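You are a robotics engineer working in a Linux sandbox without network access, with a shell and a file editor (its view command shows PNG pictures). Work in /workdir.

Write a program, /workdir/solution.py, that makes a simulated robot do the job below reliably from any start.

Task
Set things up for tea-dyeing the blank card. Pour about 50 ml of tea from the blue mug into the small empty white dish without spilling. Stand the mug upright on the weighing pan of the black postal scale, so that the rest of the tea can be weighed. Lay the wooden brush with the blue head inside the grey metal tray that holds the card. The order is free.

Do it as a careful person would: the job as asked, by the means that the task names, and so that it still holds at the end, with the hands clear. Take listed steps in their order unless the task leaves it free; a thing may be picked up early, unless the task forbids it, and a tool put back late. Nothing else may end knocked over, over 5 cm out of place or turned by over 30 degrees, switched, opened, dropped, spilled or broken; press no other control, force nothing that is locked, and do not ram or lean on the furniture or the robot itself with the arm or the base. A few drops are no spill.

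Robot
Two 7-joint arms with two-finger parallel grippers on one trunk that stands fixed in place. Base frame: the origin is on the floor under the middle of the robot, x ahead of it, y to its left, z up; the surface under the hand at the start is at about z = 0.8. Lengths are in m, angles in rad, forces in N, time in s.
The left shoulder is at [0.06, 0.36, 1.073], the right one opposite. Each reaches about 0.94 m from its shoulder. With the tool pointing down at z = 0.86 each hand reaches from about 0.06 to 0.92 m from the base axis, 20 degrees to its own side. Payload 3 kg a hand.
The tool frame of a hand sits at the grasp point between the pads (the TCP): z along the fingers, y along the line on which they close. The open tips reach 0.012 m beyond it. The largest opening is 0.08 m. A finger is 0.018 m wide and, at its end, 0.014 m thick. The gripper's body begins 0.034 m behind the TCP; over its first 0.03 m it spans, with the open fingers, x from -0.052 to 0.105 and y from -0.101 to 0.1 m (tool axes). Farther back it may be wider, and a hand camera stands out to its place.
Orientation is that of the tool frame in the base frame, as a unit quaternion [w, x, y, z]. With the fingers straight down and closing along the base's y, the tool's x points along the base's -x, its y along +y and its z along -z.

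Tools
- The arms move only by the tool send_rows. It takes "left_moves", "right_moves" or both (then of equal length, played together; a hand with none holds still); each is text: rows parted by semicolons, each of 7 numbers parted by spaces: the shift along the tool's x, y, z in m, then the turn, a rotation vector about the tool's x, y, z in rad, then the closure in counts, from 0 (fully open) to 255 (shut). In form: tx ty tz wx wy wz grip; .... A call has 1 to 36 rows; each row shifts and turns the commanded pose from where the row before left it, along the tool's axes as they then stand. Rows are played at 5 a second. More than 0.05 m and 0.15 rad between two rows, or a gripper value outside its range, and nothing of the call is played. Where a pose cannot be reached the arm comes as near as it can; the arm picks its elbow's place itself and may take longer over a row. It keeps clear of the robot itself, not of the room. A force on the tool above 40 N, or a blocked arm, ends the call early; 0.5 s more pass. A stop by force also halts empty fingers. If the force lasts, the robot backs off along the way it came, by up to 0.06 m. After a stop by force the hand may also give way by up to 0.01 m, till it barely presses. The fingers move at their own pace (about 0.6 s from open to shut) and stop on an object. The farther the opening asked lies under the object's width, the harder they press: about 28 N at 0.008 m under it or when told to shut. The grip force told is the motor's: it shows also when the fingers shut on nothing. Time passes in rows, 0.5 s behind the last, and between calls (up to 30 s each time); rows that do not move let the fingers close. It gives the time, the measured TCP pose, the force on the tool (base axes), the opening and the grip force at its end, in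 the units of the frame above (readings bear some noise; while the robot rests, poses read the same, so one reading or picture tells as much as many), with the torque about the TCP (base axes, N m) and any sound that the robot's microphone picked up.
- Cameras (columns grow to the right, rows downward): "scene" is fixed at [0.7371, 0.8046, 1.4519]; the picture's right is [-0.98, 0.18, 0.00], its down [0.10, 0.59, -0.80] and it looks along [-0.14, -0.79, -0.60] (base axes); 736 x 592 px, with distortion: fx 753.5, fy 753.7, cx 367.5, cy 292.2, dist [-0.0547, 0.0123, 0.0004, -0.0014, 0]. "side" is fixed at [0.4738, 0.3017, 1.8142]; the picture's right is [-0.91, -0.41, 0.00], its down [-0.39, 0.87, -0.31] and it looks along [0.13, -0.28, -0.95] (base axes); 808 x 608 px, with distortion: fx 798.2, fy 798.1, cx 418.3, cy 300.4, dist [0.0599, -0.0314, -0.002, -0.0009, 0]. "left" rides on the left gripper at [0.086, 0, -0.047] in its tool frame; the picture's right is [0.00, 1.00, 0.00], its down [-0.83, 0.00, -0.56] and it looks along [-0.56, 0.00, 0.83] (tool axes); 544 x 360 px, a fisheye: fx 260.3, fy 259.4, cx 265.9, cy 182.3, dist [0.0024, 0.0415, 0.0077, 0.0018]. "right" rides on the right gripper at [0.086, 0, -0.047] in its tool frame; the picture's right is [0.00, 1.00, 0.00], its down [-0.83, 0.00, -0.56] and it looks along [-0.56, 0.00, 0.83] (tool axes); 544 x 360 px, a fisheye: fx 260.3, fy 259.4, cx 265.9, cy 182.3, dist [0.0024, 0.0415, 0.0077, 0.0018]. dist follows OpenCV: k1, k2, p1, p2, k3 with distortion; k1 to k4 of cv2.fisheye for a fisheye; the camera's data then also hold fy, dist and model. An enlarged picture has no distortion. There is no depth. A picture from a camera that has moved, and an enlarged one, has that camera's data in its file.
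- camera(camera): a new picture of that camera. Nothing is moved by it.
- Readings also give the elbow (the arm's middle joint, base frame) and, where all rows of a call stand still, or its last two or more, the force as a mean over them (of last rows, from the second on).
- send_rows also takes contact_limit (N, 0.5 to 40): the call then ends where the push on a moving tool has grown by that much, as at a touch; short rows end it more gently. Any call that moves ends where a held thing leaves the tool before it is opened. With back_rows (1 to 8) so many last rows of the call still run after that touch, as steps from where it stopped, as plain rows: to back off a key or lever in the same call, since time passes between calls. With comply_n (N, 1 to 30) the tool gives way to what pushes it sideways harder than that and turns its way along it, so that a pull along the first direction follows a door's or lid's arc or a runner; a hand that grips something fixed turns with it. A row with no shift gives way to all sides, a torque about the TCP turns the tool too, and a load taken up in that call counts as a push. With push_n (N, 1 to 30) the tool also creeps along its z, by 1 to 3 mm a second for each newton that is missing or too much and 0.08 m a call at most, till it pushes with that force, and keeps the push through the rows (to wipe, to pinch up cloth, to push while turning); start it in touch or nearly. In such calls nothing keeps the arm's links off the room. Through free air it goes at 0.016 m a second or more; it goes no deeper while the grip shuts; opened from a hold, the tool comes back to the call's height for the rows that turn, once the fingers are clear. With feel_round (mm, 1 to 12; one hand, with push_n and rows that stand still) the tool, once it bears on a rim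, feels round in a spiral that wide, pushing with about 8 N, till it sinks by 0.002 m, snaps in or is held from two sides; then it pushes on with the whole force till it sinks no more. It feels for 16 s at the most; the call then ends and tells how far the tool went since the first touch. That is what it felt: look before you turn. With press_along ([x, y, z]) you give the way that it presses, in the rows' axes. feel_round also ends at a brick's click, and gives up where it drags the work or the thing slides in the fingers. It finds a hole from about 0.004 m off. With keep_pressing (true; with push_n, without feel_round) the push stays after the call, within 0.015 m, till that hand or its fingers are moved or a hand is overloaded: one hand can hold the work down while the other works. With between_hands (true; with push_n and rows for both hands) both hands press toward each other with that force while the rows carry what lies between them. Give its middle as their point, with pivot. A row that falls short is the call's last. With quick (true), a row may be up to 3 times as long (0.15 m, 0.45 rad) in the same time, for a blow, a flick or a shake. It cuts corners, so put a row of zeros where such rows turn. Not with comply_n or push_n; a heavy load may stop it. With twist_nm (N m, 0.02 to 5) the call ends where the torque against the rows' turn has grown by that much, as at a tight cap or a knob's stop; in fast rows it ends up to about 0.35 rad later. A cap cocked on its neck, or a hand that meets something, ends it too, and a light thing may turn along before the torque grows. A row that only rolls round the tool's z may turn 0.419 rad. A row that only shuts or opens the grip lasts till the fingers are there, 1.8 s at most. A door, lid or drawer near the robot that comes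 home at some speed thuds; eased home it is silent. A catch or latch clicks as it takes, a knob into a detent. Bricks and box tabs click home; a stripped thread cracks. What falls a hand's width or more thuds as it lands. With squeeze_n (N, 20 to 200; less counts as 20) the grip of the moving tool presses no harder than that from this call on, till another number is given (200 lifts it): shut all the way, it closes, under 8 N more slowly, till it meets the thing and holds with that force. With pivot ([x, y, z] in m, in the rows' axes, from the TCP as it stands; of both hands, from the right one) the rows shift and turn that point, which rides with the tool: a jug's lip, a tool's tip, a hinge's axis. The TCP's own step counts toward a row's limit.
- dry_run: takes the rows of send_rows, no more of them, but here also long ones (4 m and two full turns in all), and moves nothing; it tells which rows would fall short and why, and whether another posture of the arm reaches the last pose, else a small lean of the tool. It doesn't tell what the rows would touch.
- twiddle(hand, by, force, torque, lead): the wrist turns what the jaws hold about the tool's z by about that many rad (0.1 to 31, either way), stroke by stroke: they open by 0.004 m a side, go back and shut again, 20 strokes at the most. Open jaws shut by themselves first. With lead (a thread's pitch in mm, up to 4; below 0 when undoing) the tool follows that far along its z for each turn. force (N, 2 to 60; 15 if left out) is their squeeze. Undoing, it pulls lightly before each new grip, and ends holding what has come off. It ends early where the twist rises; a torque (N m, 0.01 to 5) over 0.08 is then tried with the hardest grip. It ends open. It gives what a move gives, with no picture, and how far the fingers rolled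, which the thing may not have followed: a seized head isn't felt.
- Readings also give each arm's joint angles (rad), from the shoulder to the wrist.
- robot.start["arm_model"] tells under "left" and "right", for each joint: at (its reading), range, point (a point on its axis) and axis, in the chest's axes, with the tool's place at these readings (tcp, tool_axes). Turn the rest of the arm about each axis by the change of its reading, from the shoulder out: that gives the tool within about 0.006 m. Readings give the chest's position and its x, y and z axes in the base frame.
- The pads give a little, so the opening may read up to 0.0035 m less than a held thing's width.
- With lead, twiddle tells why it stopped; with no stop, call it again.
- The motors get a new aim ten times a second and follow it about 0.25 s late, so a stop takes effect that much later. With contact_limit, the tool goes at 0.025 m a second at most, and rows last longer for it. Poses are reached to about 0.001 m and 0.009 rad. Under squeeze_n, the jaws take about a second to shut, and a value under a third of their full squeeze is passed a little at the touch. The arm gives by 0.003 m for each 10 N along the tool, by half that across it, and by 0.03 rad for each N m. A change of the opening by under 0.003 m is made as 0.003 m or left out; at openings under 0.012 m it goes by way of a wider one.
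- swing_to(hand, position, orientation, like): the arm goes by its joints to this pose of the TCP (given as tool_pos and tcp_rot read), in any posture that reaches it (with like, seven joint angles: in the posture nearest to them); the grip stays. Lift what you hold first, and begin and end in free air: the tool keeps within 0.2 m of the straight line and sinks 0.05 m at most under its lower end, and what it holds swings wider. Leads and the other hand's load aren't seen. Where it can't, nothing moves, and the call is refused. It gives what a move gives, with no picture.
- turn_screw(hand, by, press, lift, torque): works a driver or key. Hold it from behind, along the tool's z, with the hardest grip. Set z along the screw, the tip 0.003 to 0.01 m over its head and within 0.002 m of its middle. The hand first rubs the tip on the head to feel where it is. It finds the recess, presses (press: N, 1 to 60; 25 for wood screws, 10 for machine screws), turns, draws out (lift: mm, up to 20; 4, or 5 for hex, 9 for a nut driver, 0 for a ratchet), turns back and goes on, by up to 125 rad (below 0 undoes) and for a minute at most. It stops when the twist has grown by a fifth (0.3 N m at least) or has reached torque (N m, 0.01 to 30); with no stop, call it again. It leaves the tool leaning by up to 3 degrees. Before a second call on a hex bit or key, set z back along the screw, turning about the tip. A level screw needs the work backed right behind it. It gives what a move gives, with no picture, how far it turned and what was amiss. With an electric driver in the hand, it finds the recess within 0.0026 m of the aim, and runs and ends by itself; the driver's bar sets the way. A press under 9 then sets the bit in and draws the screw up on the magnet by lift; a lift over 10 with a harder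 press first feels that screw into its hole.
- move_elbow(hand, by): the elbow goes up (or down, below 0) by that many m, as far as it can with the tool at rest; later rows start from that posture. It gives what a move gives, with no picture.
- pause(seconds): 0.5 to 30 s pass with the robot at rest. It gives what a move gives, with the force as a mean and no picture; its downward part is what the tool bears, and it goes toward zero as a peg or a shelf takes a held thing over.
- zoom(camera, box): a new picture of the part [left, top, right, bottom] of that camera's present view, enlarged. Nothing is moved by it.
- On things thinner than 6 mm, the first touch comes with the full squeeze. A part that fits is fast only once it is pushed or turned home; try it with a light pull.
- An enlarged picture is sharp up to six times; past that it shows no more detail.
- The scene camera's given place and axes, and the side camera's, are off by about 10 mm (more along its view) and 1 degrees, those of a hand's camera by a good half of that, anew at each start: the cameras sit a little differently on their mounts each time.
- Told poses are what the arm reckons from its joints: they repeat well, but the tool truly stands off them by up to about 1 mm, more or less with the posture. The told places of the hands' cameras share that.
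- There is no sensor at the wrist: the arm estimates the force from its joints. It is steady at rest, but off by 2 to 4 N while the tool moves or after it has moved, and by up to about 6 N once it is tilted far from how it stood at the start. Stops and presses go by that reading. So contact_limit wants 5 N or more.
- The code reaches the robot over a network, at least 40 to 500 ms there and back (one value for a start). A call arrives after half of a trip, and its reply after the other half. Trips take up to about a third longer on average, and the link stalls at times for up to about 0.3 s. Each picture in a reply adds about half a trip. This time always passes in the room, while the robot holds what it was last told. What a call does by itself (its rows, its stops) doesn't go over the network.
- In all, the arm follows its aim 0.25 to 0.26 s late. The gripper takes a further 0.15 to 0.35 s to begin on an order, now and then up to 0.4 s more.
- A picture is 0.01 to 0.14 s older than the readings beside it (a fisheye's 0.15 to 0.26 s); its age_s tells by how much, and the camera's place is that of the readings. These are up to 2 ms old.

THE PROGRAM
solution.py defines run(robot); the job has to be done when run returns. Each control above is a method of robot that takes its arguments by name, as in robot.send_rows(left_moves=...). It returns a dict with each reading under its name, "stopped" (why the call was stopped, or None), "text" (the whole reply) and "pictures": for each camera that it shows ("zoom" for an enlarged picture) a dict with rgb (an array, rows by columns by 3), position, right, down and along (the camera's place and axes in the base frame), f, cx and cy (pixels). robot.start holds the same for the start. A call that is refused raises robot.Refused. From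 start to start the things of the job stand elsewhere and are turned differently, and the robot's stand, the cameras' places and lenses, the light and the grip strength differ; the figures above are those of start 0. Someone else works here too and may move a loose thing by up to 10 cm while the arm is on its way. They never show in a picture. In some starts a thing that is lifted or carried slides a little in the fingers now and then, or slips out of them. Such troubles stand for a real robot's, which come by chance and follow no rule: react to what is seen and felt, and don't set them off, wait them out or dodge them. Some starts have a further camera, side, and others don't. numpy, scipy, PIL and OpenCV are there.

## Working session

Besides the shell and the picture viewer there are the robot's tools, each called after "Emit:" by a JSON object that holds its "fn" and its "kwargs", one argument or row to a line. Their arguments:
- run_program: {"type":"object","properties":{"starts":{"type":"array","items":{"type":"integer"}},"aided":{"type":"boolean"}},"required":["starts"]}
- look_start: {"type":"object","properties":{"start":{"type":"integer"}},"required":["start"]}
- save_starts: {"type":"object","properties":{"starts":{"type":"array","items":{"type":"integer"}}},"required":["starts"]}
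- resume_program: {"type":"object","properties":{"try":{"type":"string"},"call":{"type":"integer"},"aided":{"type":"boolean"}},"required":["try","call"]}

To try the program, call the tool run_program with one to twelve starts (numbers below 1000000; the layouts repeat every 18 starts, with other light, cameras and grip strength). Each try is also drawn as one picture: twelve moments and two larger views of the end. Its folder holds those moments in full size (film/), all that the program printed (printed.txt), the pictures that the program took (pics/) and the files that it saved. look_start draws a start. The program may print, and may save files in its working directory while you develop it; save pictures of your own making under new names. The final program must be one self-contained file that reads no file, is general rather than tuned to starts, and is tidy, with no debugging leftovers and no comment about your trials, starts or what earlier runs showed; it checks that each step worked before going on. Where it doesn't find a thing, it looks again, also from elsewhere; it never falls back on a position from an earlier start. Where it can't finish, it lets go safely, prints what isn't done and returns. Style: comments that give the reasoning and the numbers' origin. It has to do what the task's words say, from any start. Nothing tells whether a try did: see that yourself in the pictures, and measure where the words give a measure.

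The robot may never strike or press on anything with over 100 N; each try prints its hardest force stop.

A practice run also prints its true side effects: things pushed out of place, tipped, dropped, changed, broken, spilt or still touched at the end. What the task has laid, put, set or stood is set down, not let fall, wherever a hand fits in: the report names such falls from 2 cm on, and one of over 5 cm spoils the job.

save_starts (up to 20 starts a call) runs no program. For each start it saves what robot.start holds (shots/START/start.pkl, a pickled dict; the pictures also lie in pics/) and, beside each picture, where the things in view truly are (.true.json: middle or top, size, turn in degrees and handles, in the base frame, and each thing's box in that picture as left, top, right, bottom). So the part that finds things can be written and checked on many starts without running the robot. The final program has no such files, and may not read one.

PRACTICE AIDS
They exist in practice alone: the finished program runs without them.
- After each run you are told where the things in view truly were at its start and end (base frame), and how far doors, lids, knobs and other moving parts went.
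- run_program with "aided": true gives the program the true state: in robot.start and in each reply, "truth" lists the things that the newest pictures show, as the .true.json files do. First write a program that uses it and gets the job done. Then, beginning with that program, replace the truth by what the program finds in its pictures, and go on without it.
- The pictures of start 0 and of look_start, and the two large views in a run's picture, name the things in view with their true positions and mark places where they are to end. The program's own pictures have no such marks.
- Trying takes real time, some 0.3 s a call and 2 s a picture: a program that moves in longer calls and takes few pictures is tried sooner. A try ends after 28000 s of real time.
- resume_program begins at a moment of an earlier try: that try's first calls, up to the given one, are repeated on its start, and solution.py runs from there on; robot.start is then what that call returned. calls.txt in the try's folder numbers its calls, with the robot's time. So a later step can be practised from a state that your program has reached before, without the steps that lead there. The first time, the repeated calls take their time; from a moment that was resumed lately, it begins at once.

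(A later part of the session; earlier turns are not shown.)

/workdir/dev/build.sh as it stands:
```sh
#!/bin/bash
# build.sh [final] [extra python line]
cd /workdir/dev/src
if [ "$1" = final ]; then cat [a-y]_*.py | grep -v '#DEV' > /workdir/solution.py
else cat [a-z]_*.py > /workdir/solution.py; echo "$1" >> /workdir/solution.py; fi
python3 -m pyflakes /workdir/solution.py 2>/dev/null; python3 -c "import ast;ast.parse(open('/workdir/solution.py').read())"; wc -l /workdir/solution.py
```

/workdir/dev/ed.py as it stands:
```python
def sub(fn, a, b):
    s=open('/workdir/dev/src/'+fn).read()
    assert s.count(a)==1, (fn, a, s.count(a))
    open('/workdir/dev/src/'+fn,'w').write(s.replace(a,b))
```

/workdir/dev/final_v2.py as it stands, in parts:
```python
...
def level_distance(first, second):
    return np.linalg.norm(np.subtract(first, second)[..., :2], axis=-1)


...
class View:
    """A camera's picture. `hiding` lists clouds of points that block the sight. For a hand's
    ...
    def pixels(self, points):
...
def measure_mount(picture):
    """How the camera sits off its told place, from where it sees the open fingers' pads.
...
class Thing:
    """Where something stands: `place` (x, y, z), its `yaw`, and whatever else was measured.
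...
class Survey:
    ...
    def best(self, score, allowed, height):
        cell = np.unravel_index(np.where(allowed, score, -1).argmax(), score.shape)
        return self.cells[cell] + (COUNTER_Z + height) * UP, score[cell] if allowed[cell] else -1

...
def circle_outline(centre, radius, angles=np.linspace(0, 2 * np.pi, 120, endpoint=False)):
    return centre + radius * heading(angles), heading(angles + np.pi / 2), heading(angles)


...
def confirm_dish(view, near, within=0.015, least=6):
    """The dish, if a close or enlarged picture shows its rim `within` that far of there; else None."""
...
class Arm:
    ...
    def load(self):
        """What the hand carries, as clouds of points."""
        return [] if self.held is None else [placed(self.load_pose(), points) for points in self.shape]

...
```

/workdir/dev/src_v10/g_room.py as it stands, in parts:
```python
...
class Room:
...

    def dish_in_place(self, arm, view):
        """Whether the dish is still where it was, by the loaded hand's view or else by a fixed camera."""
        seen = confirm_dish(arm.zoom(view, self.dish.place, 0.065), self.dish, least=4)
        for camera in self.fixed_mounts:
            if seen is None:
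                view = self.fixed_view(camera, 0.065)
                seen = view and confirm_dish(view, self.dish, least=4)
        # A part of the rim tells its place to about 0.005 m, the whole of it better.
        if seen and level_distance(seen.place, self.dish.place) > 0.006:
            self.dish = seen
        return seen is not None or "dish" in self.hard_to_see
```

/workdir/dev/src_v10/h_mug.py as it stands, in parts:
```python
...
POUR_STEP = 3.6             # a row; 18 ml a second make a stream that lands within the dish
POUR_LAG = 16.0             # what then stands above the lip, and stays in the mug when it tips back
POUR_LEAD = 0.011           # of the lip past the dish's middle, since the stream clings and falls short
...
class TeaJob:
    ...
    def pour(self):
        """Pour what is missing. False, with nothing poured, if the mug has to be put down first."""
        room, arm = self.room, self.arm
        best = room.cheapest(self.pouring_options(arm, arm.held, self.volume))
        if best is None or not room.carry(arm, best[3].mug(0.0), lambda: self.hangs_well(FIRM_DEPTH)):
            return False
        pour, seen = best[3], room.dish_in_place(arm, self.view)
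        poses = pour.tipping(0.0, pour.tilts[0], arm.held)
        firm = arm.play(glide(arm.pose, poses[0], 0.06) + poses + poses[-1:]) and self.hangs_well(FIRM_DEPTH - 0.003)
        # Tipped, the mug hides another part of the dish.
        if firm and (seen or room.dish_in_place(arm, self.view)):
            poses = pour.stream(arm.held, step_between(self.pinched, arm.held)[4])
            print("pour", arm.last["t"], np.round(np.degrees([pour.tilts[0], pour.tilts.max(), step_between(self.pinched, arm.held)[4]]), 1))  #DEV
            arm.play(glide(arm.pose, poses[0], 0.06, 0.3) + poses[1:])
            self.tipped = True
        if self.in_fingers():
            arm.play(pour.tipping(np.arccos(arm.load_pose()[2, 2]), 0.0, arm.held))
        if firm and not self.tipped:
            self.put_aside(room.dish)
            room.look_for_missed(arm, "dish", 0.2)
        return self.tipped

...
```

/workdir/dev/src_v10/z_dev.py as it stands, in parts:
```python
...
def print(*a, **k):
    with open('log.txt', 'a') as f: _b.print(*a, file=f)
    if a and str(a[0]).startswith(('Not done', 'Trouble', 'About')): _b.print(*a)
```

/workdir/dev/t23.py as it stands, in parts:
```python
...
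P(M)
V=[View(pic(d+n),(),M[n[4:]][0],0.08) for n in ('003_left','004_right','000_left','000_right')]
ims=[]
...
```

View /workdir/dev/m.png

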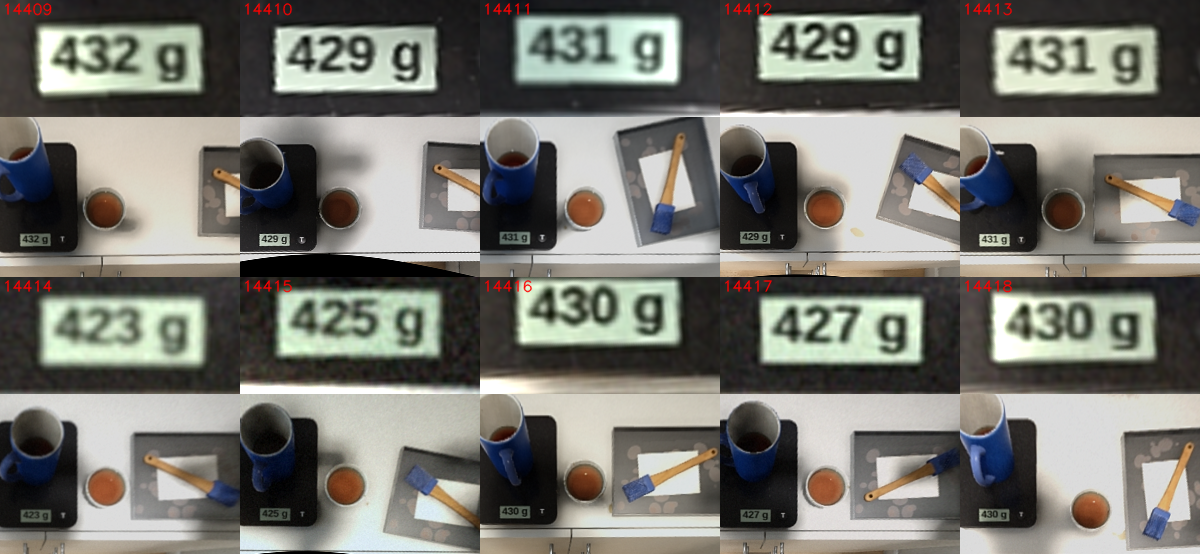

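View /workdir/runs/056_start14410/film.png

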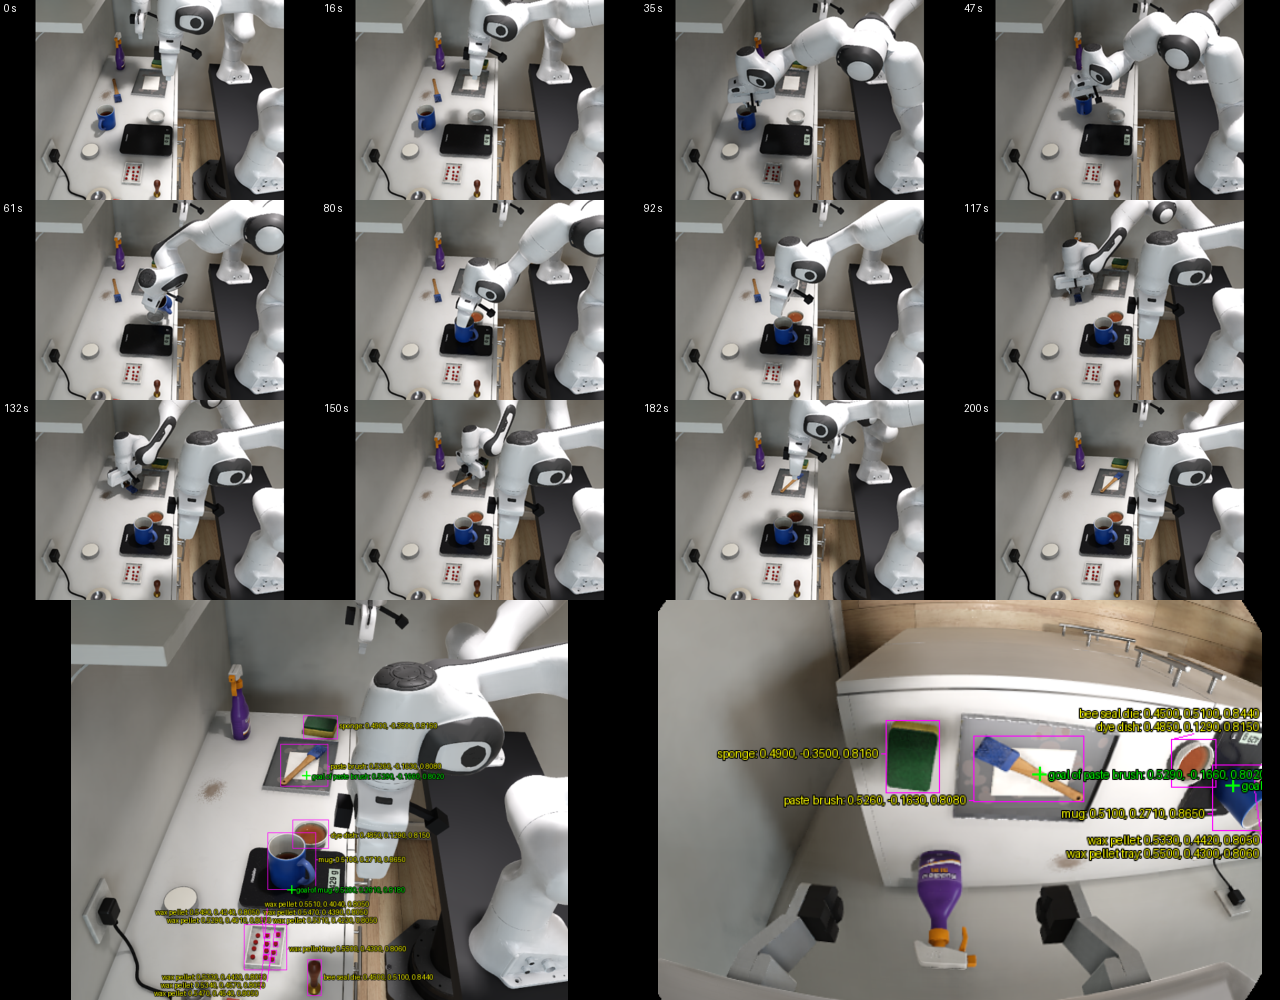

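```bash
cd /workdir/runs/056_start14410; python3 - <<'E'
import cv2,json,numpy as np,importlib.util
sp=importlib.util.spec_from_file_location('s','/workdir/dev/final_v2.py'); s=importlib.util.module_from_spec(sp); sp.loader.exec_module(s)
def pic(n):
    p=json.load(open('pics/%s.json'%n)); p['rgb']=cv2.imread('pics/%s.png'%n)[...,::-1]; return p
m,fit=s.measure_mount(pic('003_left')); print(m,fit)
ims=[]
for n in ['029_left','038_left','042_left','046_left','050_left','053_left']:
    v=s.View(pic(n),(),m); im=v.rgb[...,::-1].astype(np.uint8).copy()
    for c,col in (((0.48,0.121,0.83),(0,255,0)),((0.485,0.129,0.83),(0,0,255))):
        for q in v.pixels(s.circle_outline(np.array(c),0.042)[0])[::4]: cv2.circle(im,tuple(np.rint(q).astype(int).tolist()),1,col,-1)
    cv2.putText(im,n+str(np.round(v.position,3)),(2,14),0,0.5,(0,0,255),1); ims.append(cv2.resize(im,None,fx=0.85,fy=0.85))
cv2.imwrite('/workdir/dev/m.png',np.vstack([np.hstack(ims[:3]),np.hstack(ims[3:])]))
E
```

```text
[ 0.00466596 -0.00084091  0.00342655  0.00163332 -0.00521099 -0.00967236] 1.0
```

View /workdir/dev/m.png

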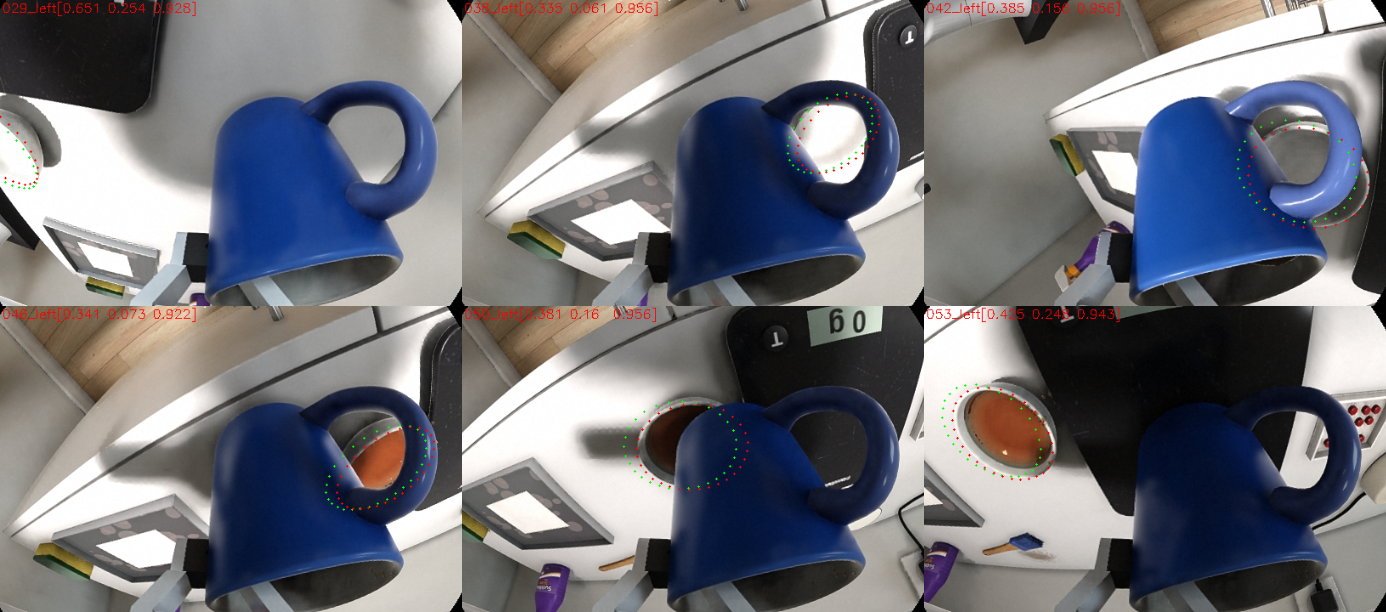

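```bash
cd /workdir; cat > solution.py <<'E'
def run(robot):
    s = robot.start
    print(s["stopped"], s["left_tool_pos"], s["left_tcp_rot"], s["left_wrist_force"])
E
```

```text
(no output)
```

Emit:
{"fn": "resume_program", "kwargs": {
  "try": "056_start14410",
  "call": 33
}}

```text
start 14410: the program ran to its end; ended at 62 s after 0 calls; force stops 0; side effects: tea mug tipped; tea mug is still touched; picture: runs/057_start14410/film.png
truly, at the start (base frame, m): mug middle [0.707, 0.193, 0.847], turned 79.0 degrees; dye dish middle [0.48, 0.121, 0.815], turned -90.0 degrees; postal scale pan top [0.528, 0.261, 0.818], turned -90.0 degrees; paste brush middle [0.715, -0.083, 0.806], turned 108.0 degrees; dyeing tray top [0.529, -0.166, 0.802], turned -94.0 degrees; spray bottle trigger middle [0.73, -0.278, 0.98], turned to -0.0 degrees (shut 0.0, open 20.0); dyeing tray middle [0.529, -0.166, 0.807], turned -94.0 degrees; blank dyeing card middle [0.529, -0.166, 0.802], turned -91.0 degrees; spray bottle middle [0.73, -0.309, 0.912], turned -90.0 degrees; postal scale tare button middle [0.424, 0.206, 0.819], slid to -0.0 (shut 0.0, open 0.002); postal scale middle [0.51, 0.261, 0.809], turned -90.0 degrees; sponge middle [0.49, -0.35, 0.816]; wax pellet middle [0.529, 0.401, 0.805], turned -39.0 degrees; wax pellet middle [0.551, 0.404, 0.805], turned 29.0 degrees; wax pellet middle [0.531, 0.423, 0.805], turned -56.0 degrees; wax pellet middle [0.569, 0.406, 0.805], turned 97.0 degrees
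truly, at the end (base frame, m): mug middle [0.445, 0.106, 0.882], turned 132.0 degrees; dye dish middle [0.484, 0.128, 0.815], turned -88.0 degrees; postal scale pan top [0.528, 0.261, 0.818], turned -90.0 degrees; paste brush middle [0.715, -0.083, 0.806], turned 108.0 degrees; dyeing tray top [0.529, -0.166, 0.802], turned -94.0 degrees; postal scale tare button middle [0.424, 0.206, 0.819], slid to -0.0 (shut 0.0, open 0.002); postal scale middle [0.51, 0.261, 0.809], turned -90.0 degrees; dyeing tray middle [0.529, -0.166, 0.807], turned -94.0 degrees; blank dyeing card middle [0.529, -0.166, 0.802], turned -91.0 degrees; sponge middle [0.49, -0.35, 0.816]; wax pellet middle [0.529, 0.401, 0.805], turned -39.0 degrees; wax pellet middle [0.551, 0.404, 0.805], turned 29.0 degrees; wax pellet middle [0.569, 0.406, 0.805], turned 97.0 degrees; wax pellet middle [0.531, 0.423, 0.805], turned -56.0 degrees; wax pellet middle [0.549, 0.424, 0.805], turned 12.0 degrees; wax pellet middle [0.571, 0.422, 0.805], turned 80.0 degrees
truly, parts that move: spray bottle trigger turns from 0 (shut) to 20 (open) degrees: -0 at the start, -0 to -0 on the way, -0 at the end; postal scale tare button slides from 0 (shut) to 2 (open) mm: -0 at the start, -0 to -0 on the way, -0 at the end; right supply cupboard door turns from 0 (shut) to 108 (open) degrees: 0 at the start, 0 to 0 on the way, 0 at the end
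None [0.4518, 0.0907, 0.9357] [-0.017, 0.215, 0.91, -0.354] [-0.8, -1.7, -6.6]
```

```bash
cd /workdir/dev; ./build.sh "DEVOPT.update(record=True,display=True,skip='BrushJob')"
```

```text
1995 /workdir/solution.py
```

Emit:
{"fn": "run_program", "kwargs": {
  "starts": [14410]
}}

```text
start 14410: the program ran to its end; ended at 124 s after 64 calls; force stops 0; side effects: none; picture: runs/058_start14410/film.png
truly, at the start (base frame, m): mug middle [0.707, 0.193, 0.847], turned 79.0 degrees; dye dish middle [0.48, 0.121, 0.815], turned -90.0 degrees; postal scale pan top [0.528, 0.261, 0.818], turned -90.0 degrees; paste brush middle [0.715, -0.083, 0.806], turned 108.0 degrees; dyeing tray top [0.529, -0.166, 0.802], turned -94.0 degrees; spray bottle trigger middle [0.73, -0.278, 0.98], turned to -0.0 degrees (shut 0.0, open 20.0); dyeing tray middle [0.529, -0.166, 0.807], turned -94.0 degrees; blank dyeing card middle [0.529, -0.166, 0.802], turned -91.0 degrees; spray bottle middle [0.73, -0.309, 0.912], turned -90.0 degrees; postal scale tare button middle [0.424, 0.206, 0.819], slid to -0.0 (shut 0.0, open 0.002); postal scale middle [0.51, 0.261, 0.809], turned -90.0 degrees; sponge middle [0.49, -0.35, 0.816]; wax pellet middle [0.529, 0.401, 0.805], turned -39.0 degrees; wax pellet middle [0.551, 0.404, 0.805], turned 29.0 degrees; wax pellet middle [0.531, 0.423, 0.805], turned -56.0 degrees; wax pellet middle [0.569, 0.406, 0.805], turned 97.0 degrees
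truly, at the end (base frame, m): mug middle [0.51, 0.271, 0.865], turned 142.0 degrees; dye dish middle [0.48, 0.121, 0.815], turned -90.0 degrees; postal scale pan top [0.528, 0.261, 0.818], turned -90.0 degrees; paste brush middle [0.715, -0.083, 0.806], turned 108.0 degrees; dyeing tray top [0.529, -0.166, 0.802], turned -94.0 degrees; bee seal die middle [0.45, 0.51, 0.844], turned -90.0 degrees; sponge middle [0.49, -0.35, 0.816]; wax pellet middle [0.533, 0.442, 0.805], turned -73.0 degrees; wax pellet middle [0.531, 0.423, 0.805], turned -56.0 degrees; wax pellet middle [0.534, 0.457, 0.805], turned -90.0 degrees; wax pellet middle [0.529, 0.401, 0.805], turned -39.0 degrees; wax pellet middle [0.547, 0.454, 0.805], turned -22.0 degrees; wax pellet middle [0.547, 0.439, 0.805], turned -5.0 degrees; wax pellet middle [0.549, 0.424, 0.805], turned 12.0 degrees; wax pellet tray middle [0.55, 0.43, 0.806], turned -90.0 degrees; wax pellet middle [0.551, 0.404, 0.805], turned 29.0 degrees
truly, parts that move: spray bottle trigger turns from 0 (shut) to 20 (open) degrees: -0 at the start, -0 to -0 on the way, -0 at the end; postal scale tare button slides from 0 (shut) to 2 (open) mm: -0 at the start, -0 to -0 on the way, -0 at the end; right supply cupboard door turns from 0 (shut) to 108 (open) degrees: 0 at the start, 0 to 0 on the way, 0 at the end
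```

```bash
cd /workdir; cp dev/final_v2.py solution.py; cut -c1-200 runs/058_start14410/log.txt | head -40
```

```text
dish [0.476 0.124 0.83 ] 0.55 0.26 1.0
wall 0.830 scale (0.506 0.262 0) tray (0.526 -0.162 86) dish (0.476 0.124 0) mug (0.704 0.178 88) brush (0.714 -0.085 109) ['purple(0.720 -0.296 0)', 'green(0.493 -0.347 0)', 'red(0.543 0.430 0)', 'ti
dish [0.493 0.088 0.83 ] 0.31 0.18 1.0
dish [0.436 0.124 0.83 ] 0.0 0.0 0.0
pinch left 0.58 [0.668 0.165 0.879] [ 0.03 -0.09 -1.  ] True
again mug (array([0.7052, 0.1755, 0.895 ]), 84, 0.92)
rim [0.7047 0.1765 0.8933] 0.98
level 0.0405 0.066
volume 177.3 poured 0.0
dish [0.492 0.098 0.83 ] 0.3 0.34 1.0
dish [0.461 0.157 0.83 ] 0.02 0.02 1.0
pinch left 0.37 [0.668 0.167 0.879] [ 0.03 -0.1  -1.  ] True
mugfit [-1.   0.3  0.6] [0.8 0.1] 54 0.81
mugfit [-1.3  0.7  0.3] [ 0.4 -0. ] 52 0.75
pinched 0.0046
mugfit [-1.  -2.3 -0.8] [1.9 1.5] 52 0.88
  held 43.3 [-37.1   2.3 -13.7] [-2.2  1.8] 0.0046
leg 47.6 0.123 [0.606 0.067 0.895] 0.0046
mugfit [-0.1 -0.1 -0.1] [0.1 0.1] 51 0.86
  held 47.6 [-37.    2.3 -13.5] [-0.  -0.1] 0.0046
leg 51.5 0.123 [0.514 0.012 0.896] 0.0046
mugfit [-0.  -0.1 -0.1] [-0.2  0.2] 51 0.9
  held 51.5 [-37.    2.4 -13.5] [-0.2  0.1] 0.0046
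leg 55.3 0.123 [0.41  0.012 0.924] 0.0046
mugfit [-0.   0.3  0.9] [-2.2 -0.1] 51 0.86
  held 55.3 [-36.9   2.1 -14.4] [ 0.  -0.4] 0.0046
dish [0.476 0.118 0.83 ] 0.4 0.22 0.15
mugfit [-0.3 -0.2 -0.3] [ 0.1 -0.1] 51 0.88
  held 61.7 [-36.6   2.4 -14.1] [-38.6  -0.1] 0.0043
dish [0.477 0.122 0.83 ] 0.74 0.38 0.47
pour 61.7 [42.9 60.9  1.7]
mugfit [-0.   0.   0.1] [-0.1  0.2] 51 0.88
  held 72.5 [-36.6   2.4 -14.2] [-0.3 -0.2] 0.0046
leg 77.5 0.123 [0.463 0.119 0.925] 0.0046
mugfit [ 0.8 -0.5 -0.8] [0.5 0.2] 51 0.92
  held 77.5 [-37.4   2.9 -13.5] [0.3 0.7] 0.0046
leg 81.3 0.123 [0.513 0.226 0.912] 0.0046
mugfit [-0.8  0.2  0.4] [-0.4 -0.1] 51 0.9
  held 81.3 [-36.5   2.6 -13.9] [-0.  -0.3] 0.0046
there [-0.004  0.002  0.   ] 0.79 [-0.004  0.002  0.   ] 0.79
```

```bash
cd /workdir; python3 - <<'E'
import cv2,json,glob,pickle,numpy as np,importlib.util
np.set_printoptions(suppress=True,precision=4)
sp=importlib.util.spec_from_file_location('s','/workdir/dev/final_v2.py'); s=importlib.util.module_from_spec(sp); sp.loader.exec_module(s)
for d in ('056','058'):
    print(d,[(f[-13:-5],json.load(open(f))['position']) for f in sorted(glob.glob('runs/%s_start14410/pics/*left.json'%d))[8:11]])
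fs=sorted(glob.glob('runs/058_start14410/**/rec*confirm_dish.pkl',recursive=True)); print([f[-22:] for f in fs])
v,a=pickle.load(open(fs[-2],'rb'))
p=json.load(open('runs/056_start14410/pics/039_zoom.json')); p['rgb']=cv2.imread('runs/056_start14410/pics/039_zoom.png')[...,::-1]
shift=np.array(p['position'])-np.array(v['picture']['position']); print('shift',shift)
view=s.View(p,[h+shift for h in v['hiding']],v['mount'],v['opening'])
near=s.Thing((0.476,0.124,0.83),radius=0.042)
r=s.confirm_dish(view,near,least=4); print(None if r is None else (r.place,r.score))
im=p['rgb'][...,::-1].copy()
for c,col in (((0.48,0.121,0.83),(0,255,0)),)+(((r.place,(0,0,255)),) if r else ()):
    for q in view.pixels(s.circle_outline(np.array(c),0.0412)[0])[::2]: cv2.circle(im,tuple(np.rint(q).astype(int).tolist()),2,col,-1)
cv2.imwrite('dev/m.png',cv2.resize(im,None,fx=0.7,fy=0.7))
E
```

```text
056 [('038_left', [0.3311, 0.0581, 0.9594]), ('042_left', [0.383, 0.1554, 0.9613]), ('046_left', [0.3369, 0.0694, 0.9254])]
058 [('038_left', [0.3302, 0.0556, 0.9601]), ('042_left', [0.3791, 0.1434, 0.9633]), ('047_left', [0.3307, 0.0565, 0.927])]
['rec01_confirm_dish.pkl', 'rec02_confirm_dish.pkl', 'rec03_confirm_dish.pkl', 'rec06_confirm_dish.pkl', 'rec07_confirm_dish.pkl', 'rec14_confirm_dish.pkl', 'rec16_confirm_dish.pkl']
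shift [ 0.0009  0.0025 -0.0007]
None
```

View /workdir/dev/m.png

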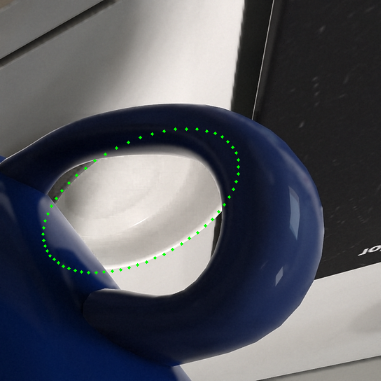

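```bash
cd /workdir/dev; python3 - <<'E'
from ed import sub
sub('g_room.py', '''    def dish_in_place(self, arm, view):
        """Whether the dish is still where it was, by the loaded hand's view or else by a fixed camera."""
''', '''    def dish_in_place(self, arm, view, follow):
        """Whether the dish is still where it was, by the loaded hand's view or else by a fixed camera.

        With `follow`, a small shift passes, and is noted.
        """
''')
sub('g_room.py', '''        if seen and level_distance(seen.place, self.dish.place) > 0.006:
            self.dish = seen
''', '''        if seen and level_distance(seen.place, self.dish.place) > 0.006:
            if not follow:
                return False
            self.dish = seen
''')
sub('h_mug.py', '''        pour, seen = best[3], room.dish_in_place(arm, self.view)
''', '''        # Past the upright mug and its handle, too little of the rim may show to correct the aim by.
        pour, seen = best[3], room.dish_in_place(arm, self.view, follow=False)
''')
sub('h_mug.py', '''        # Tipped, the mug hides another part of the dish.
        if firm and (seen or room.dish_in_place(arm, self.view)):
''', '''        # Tipped, the mug hides less of the dish, and the camera is nearer.
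        if firm and (seen or room.dish_in_place(arm, self.view, follow=True)):
''')
sub('h_mug.py', "POUR_LAG = 16.0 ", "POUR_LAG = 15.5 ")
E
grep -n "dish_in_place" src/*.py; cp -r src src_v11; ./build.sh final; cd ..; awk 'length>120' solution.py | wc -l; grep -c DEV solution.py; cp solution.py dev/final_v3.py; diff dev/final_v2.py solution.py; md5sum solution.py
```

```text
src/g_room.py:291:    def dish_in_place(self, arm, view, follow):
src/h_mug.py:242:        pour, seen = best[3], room.dish_in_place(arm, self.view, follow=False)
src/h_mug.py:246:        if firm and (seen or room.dish_in_place(arm, self.view, follow=True)):
1922 /workdir/solution.py
0
0
1227,1228c1227,1231
<     def dish_in_place(self, arm, view):
<         """Whether the dish is still where it was, by the loaded hand's view or else by a fixed camera."""
---
>     def dish_in_place(self, arm, view, follow):
>         """Whether the dish is still where it was, by the loaded hand's view or else by a fixed camera.
> 
>         With `follow`, a small shift passes, and is noted.
>         """
1235a1239,1240
>             if not follow:
>                 return False
1254c1259
< POUR_LAG = 16.0             # what then stands above the lip, and stays in the mug when it tips back
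---
> POUR_LAG = 15.5             # what then stands above the lip, and stays in the mug when it tips back
1476c1481,1482
<         pour, seen = best[3], room.dish_in_place(arm, self.view)
---
>         # Past the upright mug and its handle, too little of the rim may show to correct the aim by.
>         pour, seen = best[3], room.dish_in_place(arm, self.view, follow=False)
1479,1480c1485,1486
<         # Tipped, the mug hides another part of the dish.
<         if firm and (seen or room.dish_in_place(arm, self.view)):
---
>         # Tipped, the mug hides less of the dish, and the camera is nearer.
>         if firm and (seen or room.dish_in_place(arm, self.view, follow=True)):
ec6eb455703c4b7a083b5af4aaac0de0  solution.py
```

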